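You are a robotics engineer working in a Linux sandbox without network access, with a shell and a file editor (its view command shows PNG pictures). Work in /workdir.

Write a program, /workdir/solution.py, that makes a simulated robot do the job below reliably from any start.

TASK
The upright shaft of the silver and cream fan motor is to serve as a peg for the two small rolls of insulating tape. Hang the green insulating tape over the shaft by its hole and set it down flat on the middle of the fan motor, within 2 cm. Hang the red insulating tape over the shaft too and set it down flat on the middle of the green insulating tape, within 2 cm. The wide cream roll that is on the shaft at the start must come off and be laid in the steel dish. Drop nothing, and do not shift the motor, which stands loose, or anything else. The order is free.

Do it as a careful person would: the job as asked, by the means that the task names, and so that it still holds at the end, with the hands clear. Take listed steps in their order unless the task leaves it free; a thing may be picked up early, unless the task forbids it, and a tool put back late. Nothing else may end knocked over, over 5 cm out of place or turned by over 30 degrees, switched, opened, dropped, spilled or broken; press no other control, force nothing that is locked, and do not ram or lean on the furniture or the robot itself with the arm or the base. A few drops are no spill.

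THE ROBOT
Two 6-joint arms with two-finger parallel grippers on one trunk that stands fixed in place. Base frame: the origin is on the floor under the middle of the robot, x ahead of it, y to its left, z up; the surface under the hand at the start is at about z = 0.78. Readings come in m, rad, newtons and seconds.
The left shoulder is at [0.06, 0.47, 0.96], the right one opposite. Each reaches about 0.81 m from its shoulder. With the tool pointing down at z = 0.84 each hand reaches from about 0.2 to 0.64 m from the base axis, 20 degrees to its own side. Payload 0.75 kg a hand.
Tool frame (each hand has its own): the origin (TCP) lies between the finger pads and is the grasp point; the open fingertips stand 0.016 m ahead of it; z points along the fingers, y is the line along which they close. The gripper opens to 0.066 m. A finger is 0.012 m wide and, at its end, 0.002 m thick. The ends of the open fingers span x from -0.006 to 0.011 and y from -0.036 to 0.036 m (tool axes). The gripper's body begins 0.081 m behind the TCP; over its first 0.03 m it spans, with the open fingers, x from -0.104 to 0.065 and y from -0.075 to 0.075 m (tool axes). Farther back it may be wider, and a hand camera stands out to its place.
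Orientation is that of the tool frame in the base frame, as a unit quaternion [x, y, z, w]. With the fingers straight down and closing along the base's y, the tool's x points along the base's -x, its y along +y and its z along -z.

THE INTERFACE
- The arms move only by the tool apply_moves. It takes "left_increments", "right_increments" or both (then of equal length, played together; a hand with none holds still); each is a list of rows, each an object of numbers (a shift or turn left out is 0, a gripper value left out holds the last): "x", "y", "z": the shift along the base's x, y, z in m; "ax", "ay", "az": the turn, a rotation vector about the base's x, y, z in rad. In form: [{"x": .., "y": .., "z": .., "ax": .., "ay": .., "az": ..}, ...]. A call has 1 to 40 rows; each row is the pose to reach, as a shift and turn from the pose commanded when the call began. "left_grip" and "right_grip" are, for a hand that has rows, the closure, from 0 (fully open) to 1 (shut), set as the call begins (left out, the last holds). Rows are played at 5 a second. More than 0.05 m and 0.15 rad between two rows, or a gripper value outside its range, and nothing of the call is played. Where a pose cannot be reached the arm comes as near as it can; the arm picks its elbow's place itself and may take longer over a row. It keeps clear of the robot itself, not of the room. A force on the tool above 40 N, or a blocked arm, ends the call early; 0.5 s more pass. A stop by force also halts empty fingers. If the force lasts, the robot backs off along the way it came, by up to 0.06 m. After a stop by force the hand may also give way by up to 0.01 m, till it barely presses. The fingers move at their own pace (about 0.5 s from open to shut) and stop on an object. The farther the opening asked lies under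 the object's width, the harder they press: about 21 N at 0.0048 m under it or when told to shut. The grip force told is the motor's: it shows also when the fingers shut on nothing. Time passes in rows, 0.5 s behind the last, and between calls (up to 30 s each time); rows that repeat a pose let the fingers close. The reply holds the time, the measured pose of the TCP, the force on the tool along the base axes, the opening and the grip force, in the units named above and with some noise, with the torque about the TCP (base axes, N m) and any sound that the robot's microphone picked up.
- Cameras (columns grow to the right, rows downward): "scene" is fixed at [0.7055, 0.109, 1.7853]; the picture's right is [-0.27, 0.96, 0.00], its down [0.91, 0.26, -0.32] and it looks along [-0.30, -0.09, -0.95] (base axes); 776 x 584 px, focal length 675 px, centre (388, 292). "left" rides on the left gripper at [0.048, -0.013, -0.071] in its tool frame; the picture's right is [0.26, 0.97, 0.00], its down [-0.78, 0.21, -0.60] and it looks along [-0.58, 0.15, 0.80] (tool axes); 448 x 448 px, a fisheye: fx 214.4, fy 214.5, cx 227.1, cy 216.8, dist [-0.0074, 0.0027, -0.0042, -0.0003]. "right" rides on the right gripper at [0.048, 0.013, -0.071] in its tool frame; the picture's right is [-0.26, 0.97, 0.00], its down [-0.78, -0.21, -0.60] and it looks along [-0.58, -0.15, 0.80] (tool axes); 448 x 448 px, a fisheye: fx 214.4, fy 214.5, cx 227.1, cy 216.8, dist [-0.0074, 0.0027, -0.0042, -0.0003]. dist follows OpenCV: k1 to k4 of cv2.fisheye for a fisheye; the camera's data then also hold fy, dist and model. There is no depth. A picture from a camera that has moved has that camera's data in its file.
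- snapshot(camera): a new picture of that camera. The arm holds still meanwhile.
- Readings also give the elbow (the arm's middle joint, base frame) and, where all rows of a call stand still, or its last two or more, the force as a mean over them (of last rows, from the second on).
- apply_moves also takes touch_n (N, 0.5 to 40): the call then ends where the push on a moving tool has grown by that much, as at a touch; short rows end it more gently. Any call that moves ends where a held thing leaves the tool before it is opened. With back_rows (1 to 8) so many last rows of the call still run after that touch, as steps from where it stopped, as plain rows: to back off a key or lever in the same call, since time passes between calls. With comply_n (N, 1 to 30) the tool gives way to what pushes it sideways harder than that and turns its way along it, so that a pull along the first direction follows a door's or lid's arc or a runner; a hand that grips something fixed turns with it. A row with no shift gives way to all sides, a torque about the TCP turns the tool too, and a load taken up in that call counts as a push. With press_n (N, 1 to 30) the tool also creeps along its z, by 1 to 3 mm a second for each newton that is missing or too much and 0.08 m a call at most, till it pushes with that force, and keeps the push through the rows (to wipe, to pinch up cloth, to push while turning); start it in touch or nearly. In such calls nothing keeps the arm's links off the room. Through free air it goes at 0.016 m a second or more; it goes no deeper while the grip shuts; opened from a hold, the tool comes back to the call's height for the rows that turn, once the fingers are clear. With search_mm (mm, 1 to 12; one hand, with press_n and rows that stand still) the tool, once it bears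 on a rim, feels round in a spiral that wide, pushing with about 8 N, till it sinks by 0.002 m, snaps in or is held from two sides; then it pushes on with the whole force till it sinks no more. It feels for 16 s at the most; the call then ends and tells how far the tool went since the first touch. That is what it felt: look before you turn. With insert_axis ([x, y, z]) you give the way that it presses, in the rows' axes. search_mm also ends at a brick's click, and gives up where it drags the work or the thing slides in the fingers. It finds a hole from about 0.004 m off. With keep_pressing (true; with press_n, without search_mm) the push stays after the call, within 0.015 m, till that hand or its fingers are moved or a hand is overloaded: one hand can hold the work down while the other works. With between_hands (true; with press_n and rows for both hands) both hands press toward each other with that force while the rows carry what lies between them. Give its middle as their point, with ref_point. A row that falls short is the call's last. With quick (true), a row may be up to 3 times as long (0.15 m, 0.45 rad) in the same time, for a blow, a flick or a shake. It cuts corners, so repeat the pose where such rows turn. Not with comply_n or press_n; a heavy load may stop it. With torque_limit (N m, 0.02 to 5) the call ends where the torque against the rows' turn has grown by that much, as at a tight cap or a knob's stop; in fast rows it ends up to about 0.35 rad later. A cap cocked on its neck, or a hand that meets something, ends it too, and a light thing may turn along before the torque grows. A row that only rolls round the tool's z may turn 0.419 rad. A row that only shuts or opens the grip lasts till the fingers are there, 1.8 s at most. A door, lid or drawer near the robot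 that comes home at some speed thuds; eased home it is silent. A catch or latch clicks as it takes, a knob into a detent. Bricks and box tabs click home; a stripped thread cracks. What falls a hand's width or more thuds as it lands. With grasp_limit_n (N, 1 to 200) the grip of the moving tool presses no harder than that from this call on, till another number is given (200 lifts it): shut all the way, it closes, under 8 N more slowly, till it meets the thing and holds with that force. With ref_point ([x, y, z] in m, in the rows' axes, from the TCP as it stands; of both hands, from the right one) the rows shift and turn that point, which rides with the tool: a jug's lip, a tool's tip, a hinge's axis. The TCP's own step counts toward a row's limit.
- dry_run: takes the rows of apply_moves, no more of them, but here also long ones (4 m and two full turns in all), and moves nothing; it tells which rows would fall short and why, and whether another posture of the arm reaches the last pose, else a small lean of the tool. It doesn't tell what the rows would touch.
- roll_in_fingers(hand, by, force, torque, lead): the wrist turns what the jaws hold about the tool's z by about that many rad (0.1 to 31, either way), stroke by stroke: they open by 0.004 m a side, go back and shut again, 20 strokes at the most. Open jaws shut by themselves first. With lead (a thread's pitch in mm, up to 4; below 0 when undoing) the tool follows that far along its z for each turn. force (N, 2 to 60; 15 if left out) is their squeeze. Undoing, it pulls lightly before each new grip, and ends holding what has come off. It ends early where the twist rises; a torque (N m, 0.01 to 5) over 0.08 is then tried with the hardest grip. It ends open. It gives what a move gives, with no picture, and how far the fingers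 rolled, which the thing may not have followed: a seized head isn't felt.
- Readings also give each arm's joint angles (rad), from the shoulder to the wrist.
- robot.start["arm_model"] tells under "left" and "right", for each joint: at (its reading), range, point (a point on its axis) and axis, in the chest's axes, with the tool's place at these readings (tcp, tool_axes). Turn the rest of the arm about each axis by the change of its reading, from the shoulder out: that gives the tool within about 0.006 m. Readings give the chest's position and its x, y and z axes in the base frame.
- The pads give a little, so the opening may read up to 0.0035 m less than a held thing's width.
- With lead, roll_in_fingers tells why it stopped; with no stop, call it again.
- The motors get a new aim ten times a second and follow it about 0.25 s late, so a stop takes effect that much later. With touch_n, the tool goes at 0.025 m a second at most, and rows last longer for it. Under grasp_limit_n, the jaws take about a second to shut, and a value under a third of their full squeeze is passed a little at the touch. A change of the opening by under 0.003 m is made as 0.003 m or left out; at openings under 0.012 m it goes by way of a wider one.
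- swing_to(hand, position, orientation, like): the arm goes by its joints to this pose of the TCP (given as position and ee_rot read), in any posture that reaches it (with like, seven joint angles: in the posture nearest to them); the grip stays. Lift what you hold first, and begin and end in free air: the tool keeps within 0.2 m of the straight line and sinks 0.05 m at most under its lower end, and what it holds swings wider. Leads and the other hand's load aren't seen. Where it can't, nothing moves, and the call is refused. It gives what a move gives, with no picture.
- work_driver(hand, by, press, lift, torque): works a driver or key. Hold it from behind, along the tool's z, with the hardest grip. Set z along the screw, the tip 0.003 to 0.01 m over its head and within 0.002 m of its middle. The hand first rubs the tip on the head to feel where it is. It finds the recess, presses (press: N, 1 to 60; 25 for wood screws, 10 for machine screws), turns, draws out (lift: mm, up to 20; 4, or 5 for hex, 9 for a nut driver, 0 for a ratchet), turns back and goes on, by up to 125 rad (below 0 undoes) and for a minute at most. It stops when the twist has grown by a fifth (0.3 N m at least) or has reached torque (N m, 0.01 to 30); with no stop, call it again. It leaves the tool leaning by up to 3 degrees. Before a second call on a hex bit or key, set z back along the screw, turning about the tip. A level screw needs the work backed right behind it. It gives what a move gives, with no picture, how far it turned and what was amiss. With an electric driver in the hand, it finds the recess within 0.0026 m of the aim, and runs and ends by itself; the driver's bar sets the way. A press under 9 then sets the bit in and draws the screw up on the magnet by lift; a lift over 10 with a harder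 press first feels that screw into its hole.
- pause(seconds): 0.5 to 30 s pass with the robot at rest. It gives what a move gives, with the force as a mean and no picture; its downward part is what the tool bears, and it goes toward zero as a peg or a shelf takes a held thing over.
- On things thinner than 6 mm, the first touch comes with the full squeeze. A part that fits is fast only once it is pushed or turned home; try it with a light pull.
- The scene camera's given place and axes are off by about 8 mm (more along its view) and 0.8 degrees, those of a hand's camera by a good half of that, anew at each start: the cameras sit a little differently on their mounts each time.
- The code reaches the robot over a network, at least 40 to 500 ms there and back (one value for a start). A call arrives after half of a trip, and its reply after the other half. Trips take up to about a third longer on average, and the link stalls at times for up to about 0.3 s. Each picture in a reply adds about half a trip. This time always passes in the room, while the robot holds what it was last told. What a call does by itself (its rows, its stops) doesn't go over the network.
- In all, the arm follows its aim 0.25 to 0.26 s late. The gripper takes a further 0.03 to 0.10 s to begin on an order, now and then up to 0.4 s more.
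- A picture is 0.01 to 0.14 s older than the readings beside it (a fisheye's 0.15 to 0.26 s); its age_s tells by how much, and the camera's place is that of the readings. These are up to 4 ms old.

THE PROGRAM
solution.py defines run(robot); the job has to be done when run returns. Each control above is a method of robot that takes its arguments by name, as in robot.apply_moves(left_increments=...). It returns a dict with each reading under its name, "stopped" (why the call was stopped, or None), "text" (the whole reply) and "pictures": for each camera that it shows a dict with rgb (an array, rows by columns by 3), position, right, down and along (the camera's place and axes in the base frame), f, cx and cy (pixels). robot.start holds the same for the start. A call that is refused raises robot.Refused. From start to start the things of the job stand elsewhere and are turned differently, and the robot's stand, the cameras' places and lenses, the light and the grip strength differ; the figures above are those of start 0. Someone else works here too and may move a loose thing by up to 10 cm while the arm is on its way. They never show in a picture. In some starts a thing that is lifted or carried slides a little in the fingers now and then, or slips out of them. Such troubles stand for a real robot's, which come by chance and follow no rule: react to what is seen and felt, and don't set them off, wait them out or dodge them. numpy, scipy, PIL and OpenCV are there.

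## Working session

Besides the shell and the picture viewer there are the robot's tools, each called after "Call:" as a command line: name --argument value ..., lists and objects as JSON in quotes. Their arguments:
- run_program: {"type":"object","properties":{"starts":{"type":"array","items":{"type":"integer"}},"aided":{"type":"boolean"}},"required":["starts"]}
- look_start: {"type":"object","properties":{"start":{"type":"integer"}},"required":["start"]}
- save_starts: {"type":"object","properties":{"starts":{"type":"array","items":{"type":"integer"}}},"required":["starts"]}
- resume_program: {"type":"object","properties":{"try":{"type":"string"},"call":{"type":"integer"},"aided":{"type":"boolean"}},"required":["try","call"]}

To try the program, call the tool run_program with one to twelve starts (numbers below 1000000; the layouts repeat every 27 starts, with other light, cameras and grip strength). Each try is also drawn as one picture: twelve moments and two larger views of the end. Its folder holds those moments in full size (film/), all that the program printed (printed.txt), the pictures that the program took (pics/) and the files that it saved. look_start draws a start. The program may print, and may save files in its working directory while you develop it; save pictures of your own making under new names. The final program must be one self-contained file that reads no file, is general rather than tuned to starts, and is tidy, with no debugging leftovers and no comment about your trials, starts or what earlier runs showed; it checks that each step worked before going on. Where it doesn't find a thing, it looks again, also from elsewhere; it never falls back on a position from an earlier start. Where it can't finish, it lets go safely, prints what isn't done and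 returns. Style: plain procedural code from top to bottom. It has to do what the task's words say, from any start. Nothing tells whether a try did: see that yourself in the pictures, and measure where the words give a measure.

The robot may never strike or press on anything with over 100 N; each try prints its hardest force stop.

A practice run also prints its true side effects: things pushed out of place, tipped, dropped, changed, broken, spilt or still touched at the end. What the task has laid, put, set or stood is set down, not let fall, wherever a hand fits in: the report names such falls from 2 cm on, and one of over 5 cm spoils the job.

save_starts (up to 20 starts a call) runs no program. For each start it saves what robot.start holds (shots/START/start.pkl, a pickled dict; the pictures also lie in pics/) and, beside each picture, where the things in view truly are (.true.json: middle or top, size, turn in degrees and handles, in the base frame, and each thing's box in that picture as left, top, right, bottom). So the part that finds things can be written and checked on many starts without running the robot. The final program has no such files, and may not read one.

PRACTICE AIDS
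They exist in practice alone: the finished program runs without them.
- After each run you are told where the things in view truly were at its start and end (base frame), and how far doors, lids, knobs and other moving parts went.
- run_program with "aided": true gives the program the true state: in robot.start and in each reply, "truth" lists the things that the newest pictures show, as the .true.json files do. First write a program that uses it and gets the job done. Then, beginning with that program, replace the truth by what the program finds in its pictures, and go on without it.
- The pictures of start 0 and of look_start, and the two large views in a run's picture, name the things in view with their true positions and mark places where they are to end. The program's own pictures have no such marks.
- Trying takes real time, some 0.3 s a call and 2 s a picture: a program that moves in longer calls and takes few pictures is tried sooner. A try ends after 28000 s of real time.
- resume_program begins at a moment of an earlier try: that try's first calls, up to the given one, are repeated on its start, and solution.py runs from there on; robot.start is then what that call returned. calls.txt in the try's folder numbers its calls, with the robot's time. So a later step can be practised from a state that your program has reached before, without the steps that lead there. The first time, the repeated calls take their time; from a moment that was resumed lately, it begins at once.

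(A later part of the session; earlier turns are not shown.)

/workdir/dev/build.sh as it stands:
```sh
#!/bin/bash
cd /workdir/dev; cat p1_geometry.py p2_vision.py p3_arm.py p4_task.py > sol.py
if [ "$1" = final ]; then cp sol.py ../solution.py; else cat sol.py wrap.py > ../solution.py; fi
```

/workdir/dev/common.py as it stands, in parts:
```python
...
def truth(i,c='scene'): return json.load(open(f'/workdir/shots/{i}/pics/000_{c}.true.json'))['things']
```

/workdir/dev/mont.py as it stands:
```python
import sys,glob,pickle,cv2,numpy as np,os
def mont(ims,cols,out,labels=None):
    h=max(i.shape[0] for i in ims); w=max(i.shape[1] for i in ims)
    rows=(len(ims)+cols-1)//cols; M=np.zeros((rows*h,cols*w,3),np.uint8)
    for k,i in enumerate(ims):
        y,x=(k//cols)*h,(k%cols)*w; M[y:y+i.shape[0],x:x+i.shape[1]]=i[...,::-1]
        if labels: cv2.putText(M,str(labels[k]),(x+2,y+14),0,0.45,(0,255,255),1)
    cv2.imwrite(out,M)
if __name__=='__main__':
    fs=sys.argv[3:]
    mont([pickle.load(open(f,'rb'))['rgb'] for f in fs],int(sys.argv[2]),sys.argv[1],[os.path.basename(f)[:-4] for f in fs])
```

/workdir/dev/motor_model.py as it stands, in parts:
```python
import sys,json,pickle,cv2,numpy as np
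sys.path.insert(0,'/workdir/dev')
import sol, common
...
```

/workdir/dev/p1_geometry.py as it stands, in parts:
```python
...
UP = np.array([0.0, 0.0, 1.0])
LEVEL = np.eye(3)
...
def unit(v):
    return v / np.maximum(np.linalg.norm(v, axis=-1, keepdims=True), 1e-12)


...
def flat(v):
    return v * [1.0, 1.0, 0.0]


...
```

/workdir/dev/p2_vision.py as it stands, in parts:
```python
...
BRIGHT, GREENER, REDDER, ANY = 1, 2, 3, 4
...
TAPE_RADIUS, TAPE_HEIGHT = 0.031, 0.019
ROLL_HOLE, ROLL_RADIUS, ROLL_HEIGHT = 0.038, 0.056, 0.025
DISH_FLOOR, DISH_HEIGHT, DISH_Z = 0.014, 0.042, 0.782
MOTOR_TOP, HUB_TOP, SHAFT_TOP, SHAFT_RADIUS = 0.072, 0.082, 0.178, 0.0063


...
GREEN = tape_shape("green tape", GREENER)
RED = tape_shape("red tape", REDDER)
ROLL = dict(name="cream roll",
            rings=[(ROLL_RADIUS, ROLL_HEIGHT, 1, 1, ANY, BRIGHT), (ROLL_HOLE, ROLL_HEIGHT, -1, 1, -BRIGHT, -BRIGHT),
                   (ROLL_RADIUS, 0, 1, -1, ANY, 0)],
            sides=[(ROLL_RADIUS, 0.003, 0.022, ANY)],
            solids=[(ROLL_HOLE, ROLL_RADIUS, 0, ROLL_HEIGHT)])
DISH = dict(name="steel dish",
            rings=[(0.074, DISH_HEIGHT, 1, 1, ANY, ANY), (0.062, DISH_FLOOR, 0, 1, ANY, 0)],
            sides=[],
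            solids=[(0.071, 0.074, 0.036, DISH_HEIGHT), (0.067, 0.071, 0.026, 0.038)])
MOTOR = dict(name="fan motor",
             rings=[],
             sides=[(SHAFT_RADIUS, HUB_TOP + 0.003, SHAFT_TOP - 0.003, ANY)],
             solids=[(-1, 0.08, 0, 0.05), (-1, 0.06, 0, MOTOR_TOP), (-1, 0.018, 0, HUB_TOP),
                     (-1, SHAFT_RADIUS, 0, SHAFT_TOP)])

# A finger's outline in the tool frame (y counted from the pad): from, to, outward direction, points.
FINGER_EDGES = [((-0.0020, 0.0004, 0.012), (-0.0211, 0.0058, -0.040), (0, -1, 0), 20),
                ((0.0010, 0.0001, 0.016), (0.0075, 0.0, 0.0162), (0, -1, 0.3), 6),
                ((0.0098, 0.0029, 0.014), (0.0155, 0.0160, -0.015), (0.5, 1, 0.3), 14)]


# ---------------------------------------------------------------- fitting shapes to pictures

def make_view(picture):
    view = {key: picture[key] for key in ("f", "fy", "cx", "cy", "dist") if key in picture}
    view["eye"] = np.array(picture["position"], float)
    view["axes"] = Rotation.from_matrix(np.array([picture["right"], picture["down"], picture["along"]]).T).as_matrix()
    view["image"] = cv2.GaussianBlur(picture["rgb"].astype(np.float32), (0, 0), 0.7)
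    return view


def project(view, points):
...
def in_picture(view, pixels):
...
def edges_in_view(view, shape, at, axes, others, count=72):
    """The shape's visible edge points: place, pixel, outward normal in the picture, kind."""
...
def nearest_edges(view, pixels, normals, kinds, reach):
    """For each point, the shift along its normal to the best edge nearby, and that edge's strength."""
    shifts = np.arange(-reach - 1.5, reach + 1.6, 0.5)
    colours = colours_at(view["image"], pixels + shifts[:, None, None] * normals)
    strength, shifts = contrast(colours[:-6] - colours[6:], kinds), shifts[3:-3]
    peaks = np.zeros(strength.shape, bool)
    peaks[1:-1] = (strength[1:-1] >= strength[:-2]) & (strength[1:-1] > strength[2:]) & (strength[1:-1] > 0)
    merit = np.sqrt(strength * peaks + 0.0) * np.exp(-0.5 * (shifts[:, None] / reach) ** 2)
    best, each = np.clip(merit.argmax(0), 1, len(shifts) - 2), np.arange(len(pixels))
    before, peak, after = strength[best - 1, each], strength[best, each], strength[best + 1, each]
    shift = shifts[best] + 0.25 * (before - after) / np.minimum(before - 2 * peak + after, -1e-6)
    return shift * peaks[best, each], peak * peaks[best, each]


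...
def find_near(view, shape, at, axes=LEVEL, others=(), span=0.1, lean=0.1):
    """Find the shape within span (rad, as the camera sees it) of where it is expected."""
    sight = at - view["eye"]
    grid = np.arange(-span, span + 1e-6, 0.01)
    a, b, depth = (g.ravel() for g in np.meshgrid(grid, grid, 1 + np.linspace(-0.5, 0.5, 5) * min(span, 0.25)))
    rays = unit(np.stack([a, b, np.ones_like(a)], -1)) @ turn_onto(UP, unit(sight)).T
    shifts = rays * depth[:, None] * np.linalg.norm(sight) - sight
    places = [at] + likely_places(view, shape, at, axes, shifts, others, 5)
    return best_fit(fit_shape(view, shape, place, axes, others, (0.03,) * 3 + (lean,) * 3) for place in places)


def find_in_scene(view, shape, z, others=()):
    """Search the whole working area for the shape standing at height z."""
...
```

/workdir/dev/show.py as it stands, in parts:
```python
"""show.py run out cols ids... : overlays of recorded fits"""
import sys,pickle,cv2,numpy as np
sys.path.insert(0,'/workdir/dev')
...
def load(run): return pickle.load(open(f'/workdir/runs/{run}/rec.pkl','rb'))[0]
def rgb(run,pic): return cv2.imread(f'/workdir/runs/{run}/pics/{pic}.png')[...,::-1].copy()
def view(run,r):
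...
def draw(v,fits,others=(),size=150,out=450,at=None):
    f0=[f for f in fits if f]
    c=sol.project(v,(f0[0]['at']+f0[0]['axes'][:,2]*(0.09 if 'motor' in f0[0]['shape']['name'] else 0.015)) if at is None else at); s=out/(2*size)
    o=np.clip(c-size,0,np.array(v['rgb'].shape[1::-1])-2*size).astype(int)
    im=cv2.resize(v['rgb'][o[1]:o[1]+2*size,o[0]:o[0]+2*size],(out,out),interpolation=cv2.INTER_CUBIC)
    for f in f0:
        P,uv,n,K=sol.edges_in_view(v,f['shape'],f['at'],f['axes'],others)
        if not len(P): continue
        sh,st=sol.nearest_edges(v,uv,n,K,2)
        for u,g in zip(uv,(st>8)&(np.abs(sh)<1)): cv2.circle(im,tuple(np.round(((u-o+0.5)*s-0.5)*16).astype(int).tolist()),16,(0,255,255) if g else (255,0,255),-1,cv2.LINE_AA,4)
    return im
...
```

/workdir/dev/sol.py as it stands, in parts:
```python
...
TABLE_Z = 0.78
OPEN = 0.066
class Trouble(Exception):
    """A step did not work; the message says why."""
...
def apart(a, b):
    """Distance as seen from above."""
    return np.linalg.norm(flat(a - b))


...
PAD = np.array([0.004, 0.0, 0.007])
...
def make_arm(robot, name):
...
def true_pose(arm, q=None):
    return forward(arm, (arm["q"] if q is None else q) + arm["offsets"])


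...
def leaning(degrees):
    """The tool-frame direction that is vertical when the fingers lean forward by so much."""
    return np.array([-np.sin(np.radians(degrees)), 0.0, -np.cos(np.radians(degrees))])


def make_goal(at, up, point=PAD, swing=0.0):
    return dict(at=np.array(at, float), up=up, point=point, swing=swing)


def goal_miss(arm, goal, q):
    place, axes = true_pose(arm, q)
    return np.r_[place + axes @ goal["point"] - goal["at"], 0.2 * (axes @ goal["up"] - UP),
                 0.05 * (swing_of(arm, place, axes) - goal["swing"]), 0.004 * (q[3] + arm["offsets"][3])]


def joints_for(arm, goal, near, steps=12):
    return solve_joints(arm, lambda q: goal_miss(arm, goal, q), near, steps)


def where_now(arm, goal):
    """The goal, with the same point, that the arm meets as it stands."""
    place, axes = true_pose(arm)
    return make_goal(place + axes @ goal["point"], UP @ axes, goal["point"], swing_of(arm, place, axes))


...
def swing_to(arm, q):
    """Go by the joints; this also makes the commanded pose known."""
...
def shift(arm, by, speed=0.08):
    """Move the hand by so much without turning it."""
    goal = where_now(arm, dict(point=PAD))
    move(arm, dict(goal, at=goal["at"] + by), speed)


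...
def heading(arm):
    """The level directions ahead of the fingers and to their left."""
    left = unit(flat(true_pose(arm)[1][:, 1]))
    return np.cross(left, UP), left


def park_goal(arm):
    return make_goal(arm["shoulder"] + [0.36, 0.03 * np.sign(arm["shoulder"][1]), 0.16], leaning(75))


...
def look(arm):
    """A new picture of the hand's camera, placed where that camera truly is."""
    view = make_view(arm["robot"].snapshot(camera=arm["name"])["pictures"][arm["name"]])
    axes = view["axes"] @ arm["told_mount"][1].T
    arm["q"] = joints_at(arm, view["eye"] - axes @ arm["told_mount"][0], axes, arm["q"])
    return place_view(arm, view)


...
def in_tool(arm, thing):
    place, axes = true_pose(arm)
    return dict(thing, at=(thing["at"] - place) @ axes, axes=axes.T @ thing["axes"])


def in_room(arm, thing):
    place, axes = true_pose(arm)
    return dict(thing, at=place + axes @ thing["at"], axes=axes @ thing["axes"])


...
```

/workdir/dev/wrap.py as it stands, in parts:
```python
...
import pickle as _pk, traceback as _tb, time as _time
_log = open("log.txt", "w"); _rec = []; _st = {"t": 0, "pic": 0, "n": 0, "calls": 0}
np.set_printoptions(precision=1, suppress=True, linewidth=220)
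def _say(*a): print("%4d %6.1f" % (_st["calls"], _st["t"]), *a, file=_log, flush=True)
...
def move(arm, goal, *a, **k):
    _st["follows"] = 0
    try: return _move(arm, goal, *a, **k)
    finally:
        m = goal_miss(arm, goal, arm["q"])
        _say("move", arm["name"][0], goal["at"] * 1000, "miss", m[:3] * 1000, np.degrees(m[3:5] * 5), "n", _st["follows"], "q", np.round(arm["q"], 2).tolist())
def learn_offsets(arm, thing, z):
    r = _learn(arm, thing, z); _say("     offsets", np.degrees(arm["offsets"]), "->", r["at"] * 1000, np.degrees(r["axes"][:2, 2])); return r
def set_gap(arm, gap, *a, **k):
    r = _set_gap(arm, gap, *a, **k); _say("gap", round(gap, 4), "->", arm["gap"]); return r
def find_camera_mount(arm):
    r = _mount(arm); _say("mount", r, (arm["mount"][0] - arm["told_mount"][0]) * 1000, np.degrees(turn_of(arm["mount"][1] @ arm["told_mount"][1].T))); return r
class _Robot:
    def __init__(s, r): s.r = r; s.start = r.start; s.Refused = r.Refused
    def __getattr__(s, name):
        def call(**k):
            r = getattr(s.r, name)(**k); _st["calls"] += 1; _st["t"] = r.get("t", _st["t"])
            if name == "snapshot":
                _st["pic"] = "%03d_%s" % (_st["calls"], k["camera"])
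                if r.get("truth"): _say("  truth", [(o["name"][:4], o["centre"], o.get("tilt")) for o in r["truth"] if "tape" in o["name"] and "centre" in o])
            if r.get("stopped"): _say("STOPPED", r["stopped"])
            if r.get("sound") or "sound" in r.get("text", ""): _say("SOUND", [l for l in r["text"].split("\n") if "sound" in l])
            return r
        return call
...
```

View /tmp/a.png

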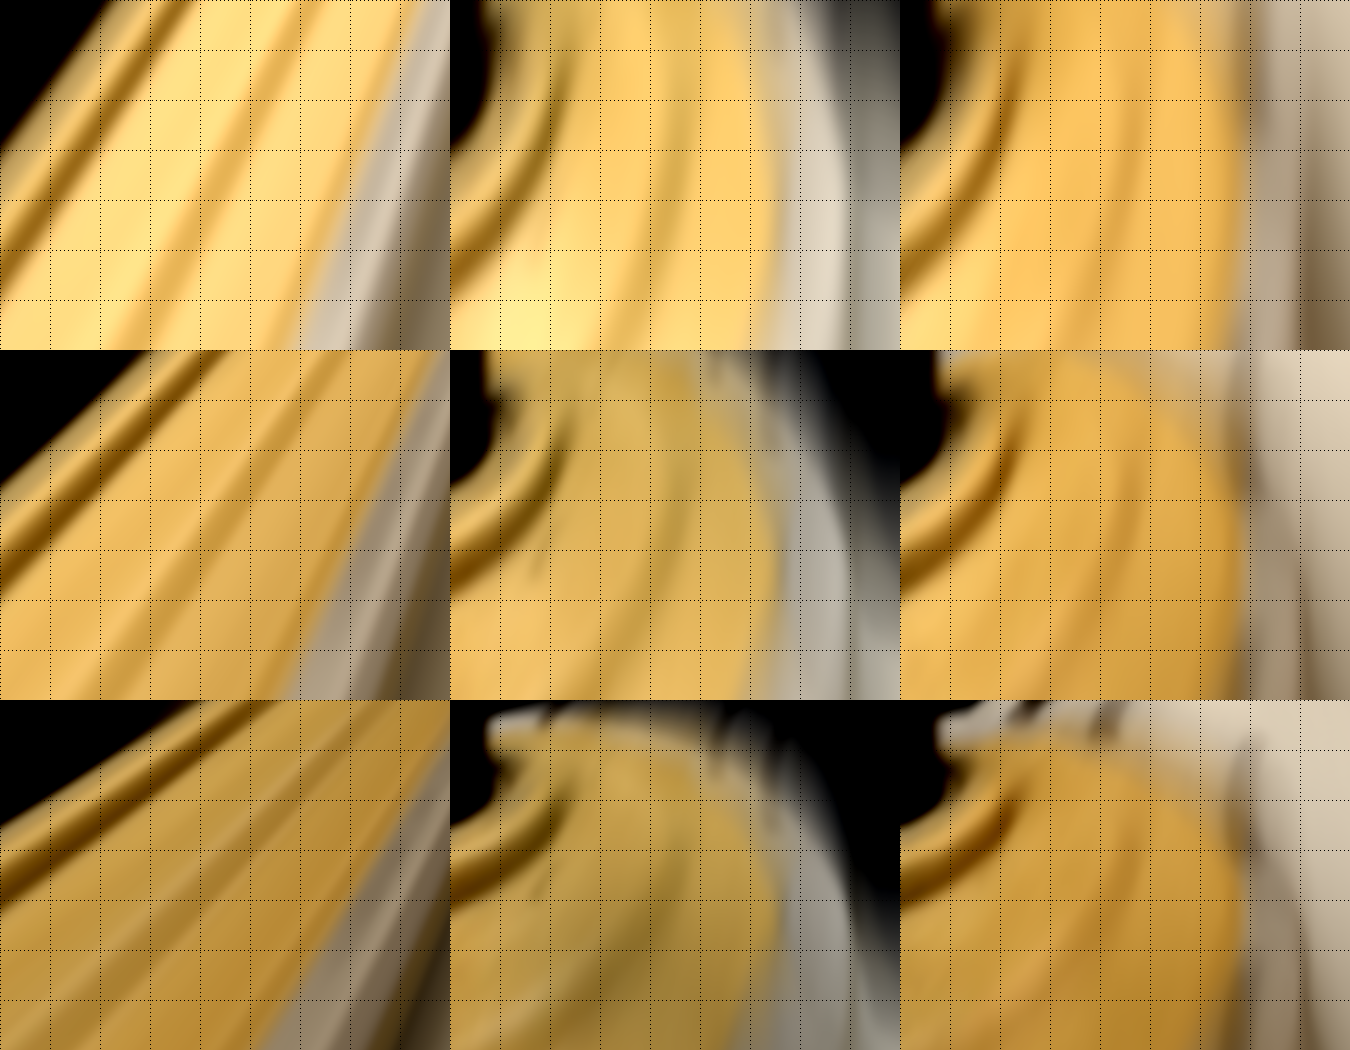

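```bash
cd /workdir; cat > /tmp/mm4.py <<'E'
import sys; sys.path.insert(0,'/workdir/dev')
from motor_model import *
from mont import mont
import show
V=pickle.load(open('/tmp/motorV.pkl','rb'))
solids=[(-1,0.079,0,0.057),(-1,0.062,0,0.065),(-1,0.043,0,0.071),(-1,0.017,0,0.081),(-1,0.0063,0,0.178)]
for name,ring in dict(hub=[0.0205,0.072,1,1,0,-BRIGHT],hubtop=[0.017,0.079,1,1,0,BRIGHT],step=[0.047,0.068,1,1,0,-BRIGHT],foot=[0.0068,0.0815,1,1,0,-BRIGHT],top=[0.0063,0.178,1,1,ANY,0],flange=[0.0794,0.058,1,1,ANY,0],flangenear=[0.0794,0.058,1,1,0,BRIGHT]).items():
    for it in range(4):
        A=[];b=[];S=[];I=[]
        for i,v in enumerate(V):
            P,uv,n,K=edges_in_view(v,dict(rings=[ring],sides=[],solids=[s for s in solids if not(name=='hubtop' and s[1]==0.017)]),M,LEVEL,())
            ok=in_picture(v,uv); P,uv,n,K=P[ok],uv[ok],n[ok],K[ok]
            if not len(P): continue
            s,st=nearest_edges(v,uv,n,K,3)
            J=np.stack([np.sum((project(v,P+1e-5*d)-uv)*n,-1)/1e-5 for d in (unit(flat(P-M)),UP)],-1)
            A.append(J);b.append(s);S.append(st);I.append(0*s+i)
        A,b,S,I=map(np.concatenate,(A,b,S,I)); w=np.clip((S-3)/10,0,1)/(1+b**2)
        d=np.linalg.solve(A.T@(A*w[:,None])+np.eye(2)/0.003**2,A.T@(w*b)); ring[0]+=d[0]; ring[1]+=d[1]
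    print(name,np.array(ring[:2])*1000,'n',len(b),'strength',np.percentile(S,[20,50,80]),'res by view',[round(float(np.median(b[(I==i)&(S>6)])),2) for i in range(5) if ((I==i)&(S>6)).any()],'mad',np.median(np.abs(b[S>6])))
E
python /tmp/mm4.py
```

```text
hub [22.06 74.1 ] n 141 strength [41.41 47.78 54.9 ] res by view [0.14, 0.22, 0.17, -0.06, -0.14] mad 0.1657991260290146
hubtop [19.25 79.11] n 146 strength [35.17 41.4  46.8 ] res by view [0.06, 0.26, 0.35, 0.01, -0.29] mad 0.2868180274963379
step [47.75 65.49] n 94 strength [10.52 14.35 19.22] res by view [0.03, 0.22, 0.01, -0.07, -0.04] mad 0.21853608638048172Traceback (most recent call last):
  File "/tmp/mm4.py", line 17, in <module>
    A,b,S,I=map(np.concatenate,(A,b,S,I)); w=np.clip((S-3)/10,0,1)/(1+b**2)
    ^^^^^^^
ValueError: need at least one array to concatenate
```

```bash
cd /workdir; sed -i 's/(-1,0.017,0,0.081),(-1,0.0063,0,0.178)/(-1,0.017,0,0.078),(-1,0.0055,0,0.175)/' /tmp/mm4.py; python /tmp/mm4.py
```

```text
hub [22.06 74.1 ] n 141 strength [41.41 47.78 54.9 ] res by view [0.14, 0.22, 0.17, -0.06, -0.14] mad 0.1657991260290146
hubtop [19.25 79.11] n 146 strength [35.17 41.4  46.8 ] res by view [0.06, 0.26, 0.35, 0.01, -0.29] mad 0.2868180274963379
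step [47.75 65.49] n 94 strength [10.52 14.35 19.22] res by view [0.03, 0.22, 0.01, -0.07, -0.04] mad 0.21853608638048172
foot [ 7.59 79.33] n 174 strength [51.74 72.98 95.35] res by view [-0.04, 0.14, 0.21, -0.07, -0.07] mad 0.12017921358346939
top [  6.54 176.91] n 184 strength [13.93 25.56 41.56] res by view [-0.39, 0.24, -0.06, -0.56, 0.28] mad 0.37761376053094864
flange [79.19 58.34] n 222 strength [ 22.04  67.24 101.23] res by view [-0.02, -0.05, -0.05, -0.01, -0.04] mad 0.2676808685064316
flangenear [79.42 57.23] n 60 strength [15.67 22.71 40.37] res by view [0.05, 0.1, -0.04] mad 0.29596201330423355
```

```bash
cd /workdir/dev; python - <<'E'
s=open('p2_vision.py').read()
s=s.replace('''MOTOR_TOP, HUB_TOP, SHAFT_TOP, SHAFT_RADIUS = 0.072, 0.082, 0.178, 0.0063
''','''MOTOR_Z, HUB_SEAT, SHAFT_TOP, SHAFT_RADIUS = 0.852, 0.009, 0.106, 0.0063
''')
a=s.index('MOTOR = dict('); b=s.index("# A finger's outline")
s=s[:a]+'''MOTOR = dict(name="fan motor",
             rings=[(0.0793, -0.014, 1, 1, ANY, BRIGHT), (0.0478, -0.0065, 1, 1, 0, -BRIGHT),
                    (0.022, 0.002, 1, 1, 0, -BRIGHT), (0.0192, 0.007, 1, 1, 0, BRIGHT),
                    (0.0076, 0.0075, 1, 1, 0, -BRIGHT)],
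             sides=[(SHAFT_RADIUS, 0.014, SHAFT_TOP - 0.003, ANY)],
             solids=[(-1, 0.079, -0.072, -0.015), (-1, 0.043, -0.072, -0.001), (-1, 0.017, -0.072, 0.006),
                     (-1, SHAFT_RADIUS, 0, SHAFT_TOP)])


def stacked(base, top, z):
    """The shape of base with top lying on it at height z."""
    return dict(name=base["name"] + " with " + top["name"],
                rings=base["rings"] + [(radius, h + z, *rest) for radius, h, *rest in top["rings"]],
                sides=base["sides"] + [(radius, low + z, high + z, kind) for radius, low, high, kind in top["sides"]],
                solids=base["solids"] + [(inner, outer, low + z, high + z) for inner, outer, low, high in top["solids"]])


'''+s[b:]
s=s.replace('''np.meshgrid(grid, grid, 1 + np.linspace(-0.5, 0.5, 5) * min(span, 0.25)))''','''np.meshgrid(grid, grid, 1 + np.linspace(-0.7, 0.7, 7) * span))''')
s=s.replace('0.0007)[:] \\','0.0007) \\')
open('p2_vision.py','w').write(s)
s=open('show.py').read()
s=s.replace("def rgb(run,pic): return cv2.imread(f'/workdir/runs/{run}/pics/{pic}.png')[...,::-1].copy()","def rgb(run,pic): return cv2.imread(sorted(f for f in glob.glob(f'/workdir/runs/{run}/pics/*.png') if '/000_' not in f)[pic])[...,::-1].copy()").replace('import sys,','import glob,sys,').replace("(0.09 if 'motor'","(0.02 if 'motor'")
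open('show.py','w').write(s)
s=open('wrap.py').read()
s=s.replace('"pic": 0','"pic": -1').replace('''_st["pic"] = "%03d_%s" % (_st["calls"], k["camera"])''','''_st["pic"] += 1''')
s=s.replace('''[(o["name"][:4], o["centre"], o.get("tilt")) for o in r["truth"] if "tape" in o["name"] and "centre" in o])''','''_changed(r["truth"]))''')
s=s.replace('''class _Robot:''','''_seen = set()
def _changed(truth):
    new = [(o["name"][:7], tuple(o["centre"]), o.get("tilt")) for o in truth if "centre" in o and any(w in o["name"] for w in ("tape", "ceiling", "parts dish"))]
    out = [n for n in new if n not in _seen]; _seen.update(new); return out
class _Robot:''')
s=s.replace('''if r.get("truth"): _say("  truth", _changed(r["truth"]))''','''c = _changed(r.get("truth") or [])
                if c: _say("  truth", c)''')
open('wrap.py','w').write(s)
E
cat > p4_task.py <<'E'
def sight(arm, shape, at, span=0.08, others=()):
    """Look at what the hand holds and at a shape expected upright near at. Returns the shape as found."""
    view = look(arm)
    if arm["holds"]:
        others = [see_held(arm, view), *others]
    thing = find_near(view, shape, at, LEVEL, others, span)
    if not thing or thing["match"] < 0.5:
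        raise Trouble(f"the {arm['name']} hand does not see the {shape['name']} where it was")
    return thing


def see_held(arm, view):
    guess = in_room(arm, arm["holds"])
    thing = find_near(view, guess["shape"], guess["at"], guess["axes"], (), 0.08, 0.2)
    if not thing or thing["match"] < 0.5:
        raise Trouble(f"the {guess['shape']['name']} is not seen in the fingers")
    arm["holds"] = in_tool(arm, thing)
    return thing


# ---------------------------------------------------------------- choosing a grip
# A grip says how far the fingers open, how thick the thing is between them, and where the pads go: so far behind
# and beside its middle, and so high over its underside. On the way there the hand stops and looks at stations
# (farther behind, higher, how exactly).
ACROSS = dict(opening=OPEN, width=2 * TAPE_RADIUS, behind=0.0, beside=0.0, height=0.0145,
              stations=[(0.05, 0.10, None), (0.035, 0.04, 0.003), (0.028, 0.002, 0.0012), (0, 0, 0.0015)])
BY_WALL = dict(opening=0.036, width=ROLL_RADIUS - ROLL_HOLE, behind=0.007, beside=0.049, height=0.02,
               stations=[(0.07, 0.12, None), (0.025, 0.065, 0.003), (0.005, 0.025, 0.002), (0, 0, 0.0015)])
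TRAVEL_Z, CARRY_Z = 1.02, 0.985
STAND_FRONT, STAND_TOP = 0.225, 0.92


def grip_goal(grip, at, back=0.0, high=0.0):
    up = leaning(grip["lean"])
    point = PAD + (grip["behind"] + back) * np.cross([0, -1, 0], up) - [0, grip["beside"], 0]
    return make_goal(at + (grip["height"] + high) * UP, up, point, np.radians(grip["swing"]))


def hand_balls(gap):
    """Balls (x, y, z, radius in the tool frame) that cover the fingers, the cameras and the wrist."""
    half = [(0.004, gap / 2 + 0.002, 0.01, 0.006), (0, gap / 2 + 0.009, -0.015, 0.014), (0, gap / 2 + 0.017, -0.045, 0.024),
            (0, 0.06, -0.094, 0.03), (0.05, 0.013, -0.08, 0.025), (-0.08, 0, -0.1, 0.035),
            (0, 0, -0.11, 0.045), (0, 0, -0.16, 0.04), (0, 0, -0.2, 0.04)]
    return np.vstack([half, np.multiply(half, [1, -1, 1, 1])])


def free_room(arm, q, gap, obstacles):
    """The least distance between the hand and the robot's stand or any of the obstacles."""
    place, axes = true_pose(arm, q)
    balls = hand_balls(gap)
    centres = place + balls[:, :3] @ axes.T
    beyond = [(centres[:, 0] - STAND_FRONT, centres[:, 2] - STAND_TOP)]
    for thing in obstacles:
        local = centres - thing["at"]
        beyond += [(np.hypot(local[:, 0], local[:, 1]) - outer, local[:, 2] - top) for _, outer, _, top in thing["shape"]["solids"]]
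    return np.min(np.linalg.norm(np.maximum(beyond, 0), axis=1) - balls[:, 3])


def reaching(arm, goal):
    """The joint angles for a goal, or None if it is not within easy reach."""
    way = goal["at"] - arm["shoulder"]
    q = np.array([np.arctan2(way[1], way[0]), 0.0, 1.6, 0.0, 0.9, 0.0])
    for part in (dict(goal, at=flat(goal["at"]) + TRAVEL_Z * UP), goal):
        q = joints_for(arm, part, q, 20)
    place, axes = true_pose(arm, q)
    stretch = np.linalg.norm(place + axes @ arm["wrist"] - arm["shoulder"])
    return q if np.linalg.norm(goal_miss(arm, goal, q)) < 0.01 and stretch < 0.57 else None


def choose_grip(arms, grips, at, seat, obstacles):
    """The arm, lean and swing that reach the thing and its seat, and leave the hand most room."""
    options = []
    for arm in arms:
        for lean in (36, 31, 41, 46, 51):
            for grip in grips:
                grip = dict(grip, lean=lean, swing=0)
                if any(reaching(arm, grip_goal(grip, place)) is None for place in (seat, flat(seat) + CARRY_Z * UP)):
                    continue
                for swing in (0, 35, -35, 50, -50, 65, -65, 80, -80):
                    grip = dict(grip, swing=swing)
                    postures = [reaching(arm, grip_goal(grip, at, *station[:2])) for station in grip["stations"][::-1]]
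                    if any(q is None for q in postures):
                        continue
                    room = min(free_room(arm, q, grip["opening"], obstacles) for q in postures)
                    merit = min(room, 0.02) - 0.0001 * (abs(swing) + abs(lean - 36)) - 0.02 * apart(at, arm["shoulder"])
                    if room > 0:
                        options.append((merit, arm, grip))
                    if room > 0.02:
                        break
    if not options:
        raise Trouble("no hand can take it where it lies")
    return max(options, key=lambda option: option[0])[1:]


# ---------------------------------------------------------------- taking and placing

def rise(arm, z):
    by = z - where_now(arm, dict(point=PAD))["at"][2]
    if by > 0.005:
        shift(arm, by * UP)


def park(arm):
    rise(arm, TRAVEL_Z - 0.02)
    swing_to(arm, joints_for(arm, park_goal(arm), np.array([0, -0.5, 2.3, 0, 0.1, 0]), 30))


def take(arm, grip, shape, at):
    """Close in on a thing, looking at each station, and grip it."""
    first = grip_goal(grip, at, *grip["stations"][0][:2])
    over = dict(first, at=flat(first["at"]) + TRAVEL_Z * UP)
    move(arm, dict(over, swing=0.0), 0.15)
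    if grip["swing"]:
        move(arm, over)
    set_gap(arm, grip["opening"])
    z, span = at[2], 0.35
    for back, high, within in grip["stations"]:
        move(arm, grip_goal(grip, at, back, high), 0.04 + high, within)
        thing = learn_offsets(arm, sight(arm, shape, at, span), z)
        at, span = thing["at"], 0.08
    set_gap(arm, 0)
    if abs(arm["gap"] - grip["width"]) > 0.005:
        raise Trouble(f"the fingers did not close properly on the {shape['name']}")
    arm["holds"] = in_tool(arm, thing)
    see_held(arm, look(arm))


def held_goal(arm, at, swing=0.0):
    """The goal that puts the underside of the held thing level at this place."""
    return make_goal(at, arm["holds"]["axes"][:, 2], arm["holds"]["at"], swing)


def lift(arm):
    """Raise the held thing straight up until it clears the shaft."""
    start = where_now(arm, dict(point=arm["holds"]["at"]))
    for z in (start["at"][2] + 0.04, CARRY_Z):
        move(arm, held_goal(arm, flat(start["at"]) + z * UP, start["swing"]), 0.07, 0.006)
        see_held(arm, look(arm))
    if abs(start["swing"]) > 0.2:
        move(arm, held_goal(arm, flat(start["at"]) + CARRY_Z * UP))


def lower_onto(arm, shape, at, seat, heights, aside=0.0):
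    """Carry the held thing over a base and lower it to its seat there, looking at each of the heights."""
    z = at[2]
    move(arm, held_goal(arm, flat(at - 0.04 * unit(flat(at - arm["shoulder"]))) + CARRY_Z * UP), 0.1, 0.006)
    base = learn_offsets(arm, sight(arm, shape, at, 0.35), z)
    for high in heights:
        place = base["at"] + aside * heading(arm)[1] + (seat + high) * UP
        move(arm, held_goal(arm, place), 0.05, 0.001 + 0.02 * high if high > 0 else None)
        base = learn_offsets(arm, sight(arm, shape, base["at"]), z)
    return base


def run(robot):
    arms = [make_arm(robot, "left"), make_arm(robot, "right")]
    for arm in arms:
        park(arm)
        find_camera_mount(arm)
    scene = make_view(robot.snapshot(camera="scene")["pictures"]["scene"])
    things = {}
    for shape, z in ((MOTOR, MOTOR_Z), (ROLL, MOTOR_Z), (DISH, DISH_Z), (GREEN, TABLE_Z), (RED, TABLE_Z)):
        thing = find_in_scene(scene, shape, z)
        ray = thing["at"] - scene["eye"]
        things[shape["name"]] = dict(thing, at=scene["eye"] + ray * (z - scene["eye"][2]) / ray[2])
    motor, roll, dish, green, red = things.values()
    arm, grip = choose_grip(arms, [BY_WALL], roll["at"], dish["at"] + DISH_FLOOR * UP, [green, red, dish])
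    take(arm, grip, ROLL, roll["at"])
    lift(arm)
    lower_onto(arm, DISH, dish["at"], DISH_FLOOR, (0.1, 0.06, 0.035, 0.008, -0.002), -0.002)
    set_gap(arm, arm["gap"] + 0.007)
    arm["holds"] = None
    shift(arm, 0.06 * UP, 0.05)
    park(arm)
    base = MOTOR
    for tape, seat, others in ((green, HUB_SEAT, [red]), (red, HUB_SEAT + TAPE_HEIGHT, [])):
        arm, grip = choose_grip(arms, [ACROSS], tape["at"], motor["at"] + seat * UP, [motor, dish] + others)
        take(arm, grip, tape["shape"], tape["at"])
        lift(arm)
        found = lower_onto(arm, base, motor["at"], seat, (0.125 - seat, 0.085 - seat, 0.035, 0.012, 0.004, -0.003))
        set_gap(arm, OPEN)
        arm["holds"] = None
        look(arm)
        shift(arm, -0.035 * heading(arm)[0] + 0.004 * UP, 0.04)
        shift(arm, -0.02 * heading(arm)[0] + 0.04 * UP)
        placed = sight(arm, tape["shape"], found["at"] + seat * UP, 0.08, [found])
        sight(arm, base, found["at"], 0.08, [placed])
        base = stacked(base, tape["shape"], seat)
        park(arm)
    robot.snapshot(camera="scene")
E
python - <<'E'
s=open('/workdir/dev/wrap.py').read()
s=s.replace('''class _Robot:''','''_choose = choose_grip
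def choose_grip(*a, **k):
    t0 = _time.process_time(); r = _choose(*a, **k); _say("GRIP", r[0]["name"], {k: r[1][k] for k in ("lean", "swing", "beside")}, "cpu %.1f" % (_time.process_time() - t0)); return r
class _Robot:''')
open('/workdir/dev/wrap.py','w').write(s)
E
./build.sh; cat > /tmp/t.py <<'E'
import sys,time; sys.path.insert(0,'/workdir/dev')
import common, sol
from sol import *
np.set_printoptions(precision=3,suppress=True,linewidth=200)
for i in range(27):
    class R: start=common.start(i)
    arms=[make_arm(R,'left'),make_arm(R,'right')]
    T=common.truth(i); g=lambda n:[np.array(o['centre']) for o in T if o['name']==n]
    tapes=sorted(g('insulating tape'),key=lambda p:p[0])
    motor=dict(shape=MOTOR,at=flat(g('ceiling fan motor')[0])+MOTOR_Z*UP); dish=dict(shape=DISH,at=flat(g('steel parts dish')[0])+DISH_Z*UP)
    tp=[dict(shape=GREEN,at=flat(t)+TABLE_Z*UP) for t in tapes]
    t0=time.time(); out=[]
    def ch(*a):
        try:
            arm,grip=choose_grip(arms,*a)
            room=min(free_room(arm,reaching(arm,grip_goal(grip,a[1],*s[:2])),grip['opening'],a[3]) for s in grip['stations'])
            return (arm['name'][0],grip['lean'],grip['swing'],round(room*1000))
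        except Trouble as e: return 'NONE'
    out.append(ch([BY_WALL],motor['at'],dish['at']+DISH_FLOOR*UP,tp+[dish]))
    for k,t in enumerate(tp): out.append((t['at'][:2].round(3).tolist(),ch([ACROSS],t['at'],motor['at']+0.01*UP,[motor,dish]+[o for o in tp if o is not t])))
    print(i,motor['at'][:2],out,'%.1f'%(time.time()-t0),flush=True)
E
python /tmp/t.py
```

```text
0 [0.45 0.05] [('l', 36, 0, 148), ([0.425, -0.264], ('r', 41, 0, 51)), ([0.5, -0.122], ('r', 41, 0, 29))] 24.5Traceback (most recent call last):
  File "/tmp/t.py", line 10, in <module>
    motor=dict(shape=MOTOR,at=flat(g('ceiling fan motor')[0])+MOTOR_Z*UP); dish=dict(shape=DISH,at=flat(g('steel parts dish')[0])+DISH_Z*UP)
                                                                                                        ~~~~~~~~~~~~~~~~~~~~~^^^
IndexError: list index out of range
```

```bash
cd /workdir/dev; python - <<'E'
s=open('p4_task.py').read()
a=s.index('def choose_grip'); b=s.index('# ---------------------------------------------------------------- taking')
s=s[:a]+'''def choose_grip(arms, grips, at, seat, obstacles):
    """The plainest arm, lean and swing that reach the thing and its seat, and leave the hand enough room."""
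    best = (0, None, None)
    for arm in sorted(arms, key=lambda arm: apart(at, arm["shoulder"])):
        leaned = [dict(grip, lean=lean, swing=0) for grip in grips for lean in (36, 32, 40, 44, 48, 52)]
        leaned = [grip for grip in leaned
                  if all(reaching(arm, grip_goal(grip, place)) is not None for place in (seat, flat(seat) + CARRY_Z * UP))]
        for grip in (dict(grip, swing=swing) for swing in (0, 35, -35, 50, -50, 65, -65, 80, -80) for grip in leaned[:3]):
            room = np.inf
            for back, high, _ in grip["stations"][::-1]:
                q = reaching(arm, grip_goal(grip, at, back, high)) if room > best[0] else None
                room = -1 if q is None else min(room, free_room(arm, q, grip["opening"], obstacles))
            if room > 0.02:
                return arm, grip
            if room > best[0]:
                best = (room, arm, grip)
    if not best[1]:
        raise Trouble("no hand can take it where it lies")
    return best[1:]


'''+s[b:]
open('p4_task.py','w').write(s)
E
./build.sh; python - <<'E'
import sys; sys.path.insert(0,'/workdir/dev')
import common
print([o['name'] for o in common.truth(1)])
E
sed -i "s/g('steel parts dish')\[0\]/[np.array(o.get('centre',o.get('top'))) for o in T if 'dish' in o['name']][0]/" /tmp/t.py; python /tmp/t.py
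```

```text
['masking tape', 'screw dish', 'insulating tape', 'ceiling fan motor', 'insulating tape', 'fan motor shaft']
0 [0.45 0.05] [('l', 36, 0, 148), ([0.425, -0.264], ('r', 40, 0, 54)), ([0.5, -0.122], ('r', 40, 0, 31))] 0.8
1 [0.45 0.05] [('l', 36, 0, 152), ([0.309, -0.15], ('r', 48, 80, 11)), ([0.504, -0.106], ('r', 48, 0, 20))] 2.9
2 [0.45 0.05] [('l', 36, 0, 118), ([0.312, -0.182], ('r', 48, 80, 14)), ([0.498, -0.158], ('r', 40, 0, 57))] 3.3
3 [0.45 0.05] [('l', 36, 0, 155), ([0.368, -0.218], ('r', 40, 35, 32)), ([0.471, -0.124], ('r', 40, -35, 21))] 1.0
4 [0.4  0.05] [('l', 36, 0, 108), ([0.365, -0.246], ('r', 36, 0, 23)), ([0.453, -0.088], ('r', 36, 65, 24))] 1.3
5 [0.5  0.05] ['NONE', ([0.426, -0.237], ('r', 48, 0, 35)), ([0.543, -0.088], ('r', 52, 65, 18))] 5.1
6 [0.45 0.1 ] [('l', 36, 0, 142), ([0.328, -0.064], ('r', 48, 65, 29)), ([0.495, -0.043], ('r', 48, 65, 27))] 1.5
7 [0.45 0.1 ] [('l', 36, 0, 153), ([0.347, -0.116], ('r', 48, 50, 28)), ([0.497, -0.082], ('r', 48, 0, 21))] 0.8
8 [0.45 0.05] [('l', 36, 0, 97), ([0.375, -0.136], ('r', 40, 0, 30)), ([0.485, -0.079], ('r', 40, 65, 13))] 2.6
9 [0.45 0.05] [('l', 36, 0, 144), ([0.341, -0.175], ('r', 40, 65, 31)), ([0.505, -0.095], ('r', 40, 50, 22))] 1.7
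10 [0.45 0.  ] ['NONE', ([0.384, -0.31], ('r', 36, 0, 29)), ([0.486, -0.134], ('r', 40, 80, 20))] 4.6
11 [0.45 0.05] [('l', 36, 0, 139), ([0.375, -0.148], ('r', 40, 0, 29)), ([0.489, -0.091], ('r', 40, 65, 24))] 1.7
12 [0.4  0.05] [('l', 36, 0, 108), ([0.265, -0.228], 'NONE'), ([0.422, -0.159], ('r', 36, 0, 41))] 3.1
13 [0.45 0.1 ] [('l', 36, 0, 103), ([0.326, -0.185], ('r', 48, 80, 27)), ([0.503, -0.067], ('r', 48, 0, 33))] 1.4
14 [0.4 0. ] [('l', 40, 0, 105), ([0.328, -0.287], ('r', 32, 80, 18)), ([0.445, -0.18], ('r', 36, 0, 30))] 4.0
15 [0.5  0.05] ['NONE', ([0.382, -0.186], ('r', 48, 35, 43)), ([0.556, -0.123], ('r', 48, 0, 35))] 3.7
16 [0.5  0.05] ['NONE', ([0.373, -0.159], ('r', 48, 35, 36)), ([0.547, -0.127], ('r', 48, 0, 37))] 3.8
17 [0.45 0.  ] ['NONE', ([0.388, -0.159], ('r', 36, 0, 30)), ([0.496, -0.14], ('r', 36, 65, 21))] 4.3
18 [0.45 0.1 ] [('l', 36, 0, 129), ([0.385, -0.147], ('r', 48, 35, 44)), ([0.491, -0.079], ('r', 48, 50, 24))] 1.4
19 [0.45 0.  ] [('l', 44, 35, 114), ([0.395, -0.232], ('r', 36, 0, 46)), ([0.489, -0.147], ('r', 36, 50, 20))] 1.8
20 [0.5 0.1] [('l', 36, 0, 147), ([0.445, -0.117], 'NONE'), ([0.535, -0.061], 'NONE')] 4.6
21 [0.45 0.1 ] [('l', 36, 0, 149), ([0.383, -0.186], ('r', 48, 35, 44)), ([0.488, -0.051], ('r', 48, 35, 21))] 1.3
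22 [0.45 0.1 ] [('l', 36, 0, 153), ([0.362, -0.125], ('r', 48, 35, 26)), ([0.472, -0.103], ('r', 48, 65, 23))] 1.5
23 [0.5 0. ] ['NONE', ([0.399, -0.232], ('r', 36, 0, 49)), ([0.529, -0.206], ('r', 36, 35, 39))] 3.7
24 [0.4  0.05] [('l', 36, 0, 108), ([0.377, -0.273], ('r', 36, 0, 28)), ([0.423, -0.163], ('r', 32, 0, 22))] 0.9
25 [0.5 0.1] [('l', 36, 0, 131), ([0.441, -0.127], 'NONE'), ([0.542, -0.047], 'NONE')] 4.5
26 [0.5  0.05] ['NONE', ([0.388, -0.161], ('r', 48, 35, 50)), ([0.551, -0.099], ('r', 48, 35, 21))] 3.9
```

```bash
cd /workdir/dev; cat > /tmp/t2.py <<'E'
import sys,time; sys.path.insert(0,'/workdir/dev')
import common, sol
from sol import *
np.set_printoptions(precision=3,suppress=True,linewidth=200)
class R: start=common.start(10)
arm=make_arm(R,'left'); print(arm['limits'].T, arm['shoulder'], arm['wrist'], arm['joint_points'])
print([o for o in common.truth(10) if 'dish' in o['name']])
for lean in (36,44):
  grip=dict(BY_WALL,lean=lean,swing=0)
  for at in ([.45,0,.852],[.45,0,.972],[.65,.25,.796],[.65,.25,.985]):
    goal=grip_goal(grip,np.array(at))
    way = goal["at"] - arm["shoulder"]
    q = np.array([np.arctan2(way[1], way[0]), 0.0, 1.6, 0.0, 0.9, 0.0])
    for part in (dict(goal, at=flat(goal["at"]) + TRAVEL_Z * UP), goal):
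        q = joints_for(arm, part, q, 20)
    place, axes = true_pose(arm, q)
    print(lean,at,q,np.linalg.norm(place + axes @ arm["wrist"] - arm["shoulder"]),goal_miss(arm,goal,q))
E
python /tmp/t2.py
```

```text
[[-2.954 -1.715  0.135 -2.954 -1.733 -2.954]
 [ 2.954  1.122  3.007  2.954  2.099  2.954]] [0.06 0.47 0.96] [-0.   0.  -0.2] [[0.06  0.47  0.912]
 [0.06  0.47  0.96 ]
 [0.157 0.343 1.221]
 [0.279 0.185 1.233]
 [0.34  0.106 1.24 ]
 [0.339 0.107 1.135]]
[{'name': 'screw dish', 'top': [0.605, 0.223, 0.796], 'size': [0.094, 0.094], 'yaw': 50.0}, {'name': 'steel parts dish', 'centre': [0.605, 0.223, 0.803], 'size': [0.15, 0.146, 0.042], 'yaw': 50.0, 'tilt': 0, 'foot_top_z': [0.782, 0.824], 'box': [487, 203, 562, 276]}]
36 [0.45, 0, 0.852] [ 0.798  0.631  1.371 -0.     0.512 -0.001] 0.5043290749339099 [ 0. -0.  0.  0.  0. -0. -0. -0.]
36 [0.45, 0, 0.972] [ 0.798  0.513  1.159 -0.     0.842 -0.001] 0.537025274338202 [-0.  0. -0. -0.  0.  0. -0. -0.]
36 [0.65, 0.25, 0.796] [ 0.279  0.783  1.292 -0.     0.439 -0.001] 0.5172497665034369 [-0.  0. -0. -0.  0.  0. -0. -0.]
36 [0.65, 0.25, 0.985] [ 0.279  0.591  0.984 -0.     0.939 -0.001] 0.5595055309874367 [-0.  0. -0. -0.  0.  0. -0. -0.]
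44 [0.45, 0, 0.852] [ 0.798  0.591  1.512 -0.     0.271 -0.001] 0.4794226446135857 [-0.  0. -0. -0.  0. -0. -0. -0.]
44 [0.45, 0, 0.972] [ 0.798  0.44   1.34  -0.     0.594 -0.001] 0.5094602448646413 [-0.  0. -0. -0.  0.  0. -0. -0.]
44 [0.65, 0.25, 0.796] [ 0.279  0.749  1.43  -0.     0.195 -0.001] 0.49418692612450515 [ 0. -0.  0.  0.  0.  0. -0. -0.]
44 [0.65, 0.25, 0.985] [ 0.279  0.502  1.195 -0.     0.678 -0.001] 0.531861755118735 [-0.  0. -0. -0.  0.  0. -0. -0.]
```

```bash
cd /workdir/dev; python - <<'E'
s=open('p4_task.py').read()
a=s.index('def reaching'); b=s.index('# ---------------------------------------------------------------- taking')
s=s[:a]+'''def reaching(arm, goal):
    """The joint angles for a goal, and how far that stretches the arm (1 where it is straight or falls short)."""
    way = goal["at"] - arm["shoulder"]
    q = np.array([np.arctan2(way[1], way[0]) * arm["joint_axes"][0, 2], 0.0, 1.6, 0.0, 0.9, 0.0])
    for part in (dict(goal, at=flat(goal["at"]) + TRAVEL_Z * UP), goal):
        q = joints_for(arm, part, q, 20)
    place, axes = true_pose(arm, q)
    stretch = np.linalg.norm(place + axes @ arm["wrist"] - arm["shoulder"]) / ARM_LENGTH
    return q, stretch if np.linalg.norm(goal_miss(arm, goal, q)) < 0.015 else 1.0


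def choose_grip(arms, grips, at, seat, obstacles):
    """The plainest arm, lean and swing that reach the thing and its seat, and leave the hand enough room."""
    best = (0, None, None)
    for arm in sorted(arms, key=lambda arm: apart(at, arm["shoulder"])):
        leaned = []
        for grip in (dict(grip, lean=lean, swing=0) for grip in grips for lean in (32, 36, 40, 44, 48, 52)):
            stretch = max(reaching(arm, grip_goal(grip, flat(place) + CARRY_Z * UP))[1] for place in (at, seat))
            if stretch < 0.99:
                leaned.append((abs(grip["lean"] - 37) + 400 * max(0, stretch - 0.93), grip))
        leaned = [grip for _, grip in sorted(leaned, key=lambda pair: pair[0])[:3]]
        for grip in (dict(grip, swing=swing) for swing in (0, 35, -35, 50, -50, 70, -70, 90, -90, 105, -105) for grip in leaned):
            room = np.inf
            for back, high, _ in grip["stations"][::-1]:
                if room > best[0]:
                    q, stretch = reaching(arm, grip_goal(grip, at, back, high))
                    room = min(room, free_room(arm, q, grip["opening"], obstacles)) if stretch < 0.99 else -1
            if room > 0.012:
                return arm, grip
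            if room > best[0]:
                best = (room, arm, grip)
    if not best[1]:
        raise Trouble("no hand can take it where it lies")
    return best[1:]


'''+s[b:]
s=s.replace("STAND_FRONT, STAND_TOP = 0.225, 0.92","STAND_FRONT, STAND_TOP = 0.225, 0.925\nARM_LENGTH = 0.606")
s=s.replace("(0, 0.06, -0.094, 0.03), ","(0.012, 0.058, -0.094, 0.023), (-0.012, 0.058, -0.094, 0.023),\n            ")
open('p4_task.py','w').write(s)
E
./build.sh; sed -i "s/reaching(arm,grip_goal(grip,a\[1\],\*s\[:2\]))/reaching(arm,grip_goal(grip,a[1],*s[:2]))[0]/" /tmp/t.py; python /tmp/t.py
```

```text
0 [0.45 0.05] [('l', 36, 0, 148), ([0.425, -0.264], ('r', 40, 0, 52)), ([0.5, -0.122], ('r', 40, 0, 31))] 0.8
1 [0.45 0.05] [('l', 36, 0, 153), ([0.309, -0.15], ('r', 44, 90, 12)), ([0.504, -0.106], ('r', 40, 0, 18))] 1.8
2 [0.45 0.05] [('l', 36, 0, 118), ([0.312, -0.182], ('r', 40, 90, 13)), ([0.498, -0.158], ('r', 40, 0, 57))] 1.5
3 [0.45 0.05] [('l', 36, 0, 154), ([0.368, -0.218], ('r', 40, 0, 12)), ([0.471, -0.124], ('r', 40, 0, 12))] 0.9
4 [0.4  0.05] [('l', 36, 0, 107), ([0.365, -0.246], ('r', 36, 0, 19)), ([0.453, -0.088], ('r', 36, 35, 13))] 1.0
5 [0.5  0.05] [('l', 40, 0, 138), ([0.426, -0.237], ('r', 48, 0, 34)), ([0.543, -0.088], ('r', 52, 70, 20))] 2.0
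6 [0.45 0.1 ] [('l', 36, 0, 142), ([0.328, -0.064], ('r', 44, 35, 13)), ([0.495, -0.043], ('r', 48, 35, 15))] 0.7
7 [0.45 0.1 ] [('l', 36, 0, 152), ([0.347, -0.116], ('r', 48, 35, 23)), ([0.497, -0.082], ('r', 48, 0, 21))] 0.6
8 [0.45 0.05] [('l', 36, 0, 97), ([0.375, -0.136], ('r', 40, 0, 28)), ([0.485, -0.079], ('r', 40, 70, 17))] 0.7
9 [0.45 0.05] [('l', 36, 0, 144), ([0.341, -0.175], ('r', 40, 35, 16)), ([0.505, -0.095], ('r', 40, 35, 19))] 1.0
10 [0.45 0.  ] [('l', 40, 0, 119), ([0.384, -0.31], ('r', 36, 0, 26)), ([0.486, -0.134], ('r', 36, 70, 19))] 1.7
11 [0.45 0.05] [('l', 36, 0, 139), ([0.375, -0.148], ('r', 40, 0, 27)), ([0.489, -0.091], ('r', 40, 50, 16))] 1.0
12 [0.4  0.05] [('l', 36, 0, 107), ([0.265, -0.228], 'NONE'), ([0.422, -0.159], ('r', 36, 0, 41))] 2.5
13 [0.45 0.1 ] [('l', 36, 0, 103), ([0.326, -0.185], ('r', 48, 70, 26)), ([0.503, -0.067], ('r', 48, 0, 33))] 1.5
14 [0.4 0. ] [('l', 36, 0, 109), ([0.328, -0.287], ('r', 36, 70, 16)), ([0.445, -0.18], ('r', 36, 0, 30))] 1.4
15 [0.5  0.05] [('l', 40, 0, 87), ([0.382, -0.186], ('r', 44, 0, 15)), ([0.556, -0.123], ('r', 48, 0, 35))] 1.2
16 [0.5  0.05] [('l', 36, 0, 128), ([0.373, -0.159], ('r', 44, 0, 13)), ([0.547, -0.127], ('r', 48, 0, 37))] 1.2
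17 [0.45 0.  ] [('l', 40, 0, 137), ([0.388, -0.159], ('r', 36, 0, 30)), ([0.496, -0.14], ('r', 36, 50, 14))] 1.8
18 [0.45 0.1 ] [('l', 36, 0, 129), ([0.385, -0.147], ('r', 48, 0, 14)), ([0.491, -0.079], ('r', 44, 35, 16))] 1.2
19 [0.45 0.  ] [('l', 40, 0, 142), ([0.395, -0.232], ('r', 36, 0, 43)), ([0.489, -0.147], ('r', 36, 35, 17))] 1.2
20 [0.5 0.1] [('l', 36, 0, 147), ([0.445, -0.117], ('r', 52, 0, 38)), ([0.535, -0.061], ('r', 48, 50, 12))] 1.3
21 [0.45 0.1 ] [('l', 36, 0, 149), ([0.383, -0.186], ('r', 44, 0, 16)), ([0.488, -0.051], ('r', 48, 0, 18))] 1.0
22 [0.45 0.1 ] [('l', 36, 0, 152), ([0.362, -0.125], ('r', 48, 35, 26)), ([0.472, -0.103], ('r', 48, 35, 15))] 1.1
23 [0.5 0. ] [('l', 44, 35, 137), ([0.399, -0.232], ('r', 36, 0, 46)), ([0.529, -0.206], ('r', 36, 0, 17))] 1.5
24 [0.4  0.05] [('l', 36, 0, 107), ([0.377, -0.273], ('r', 36, 0, 25)), ([0.423, -0.163], ('r', 36, 0, 16))] 0.7
25 [0.5 0.1] [('l', 36, 0, 131), ([0.441, -0.127], ('r', 52, 0, 57)), ([0.542, -0.047], ('r', 52, 50, 19))] 1.3
26 [0.5  0.05] [('l', 40, 0, 148), ([0.388, -0.161], ('r', 48, 0, 14)), ([0.551, -0.099], ('r', 52, 0, 13))] 1.1
```

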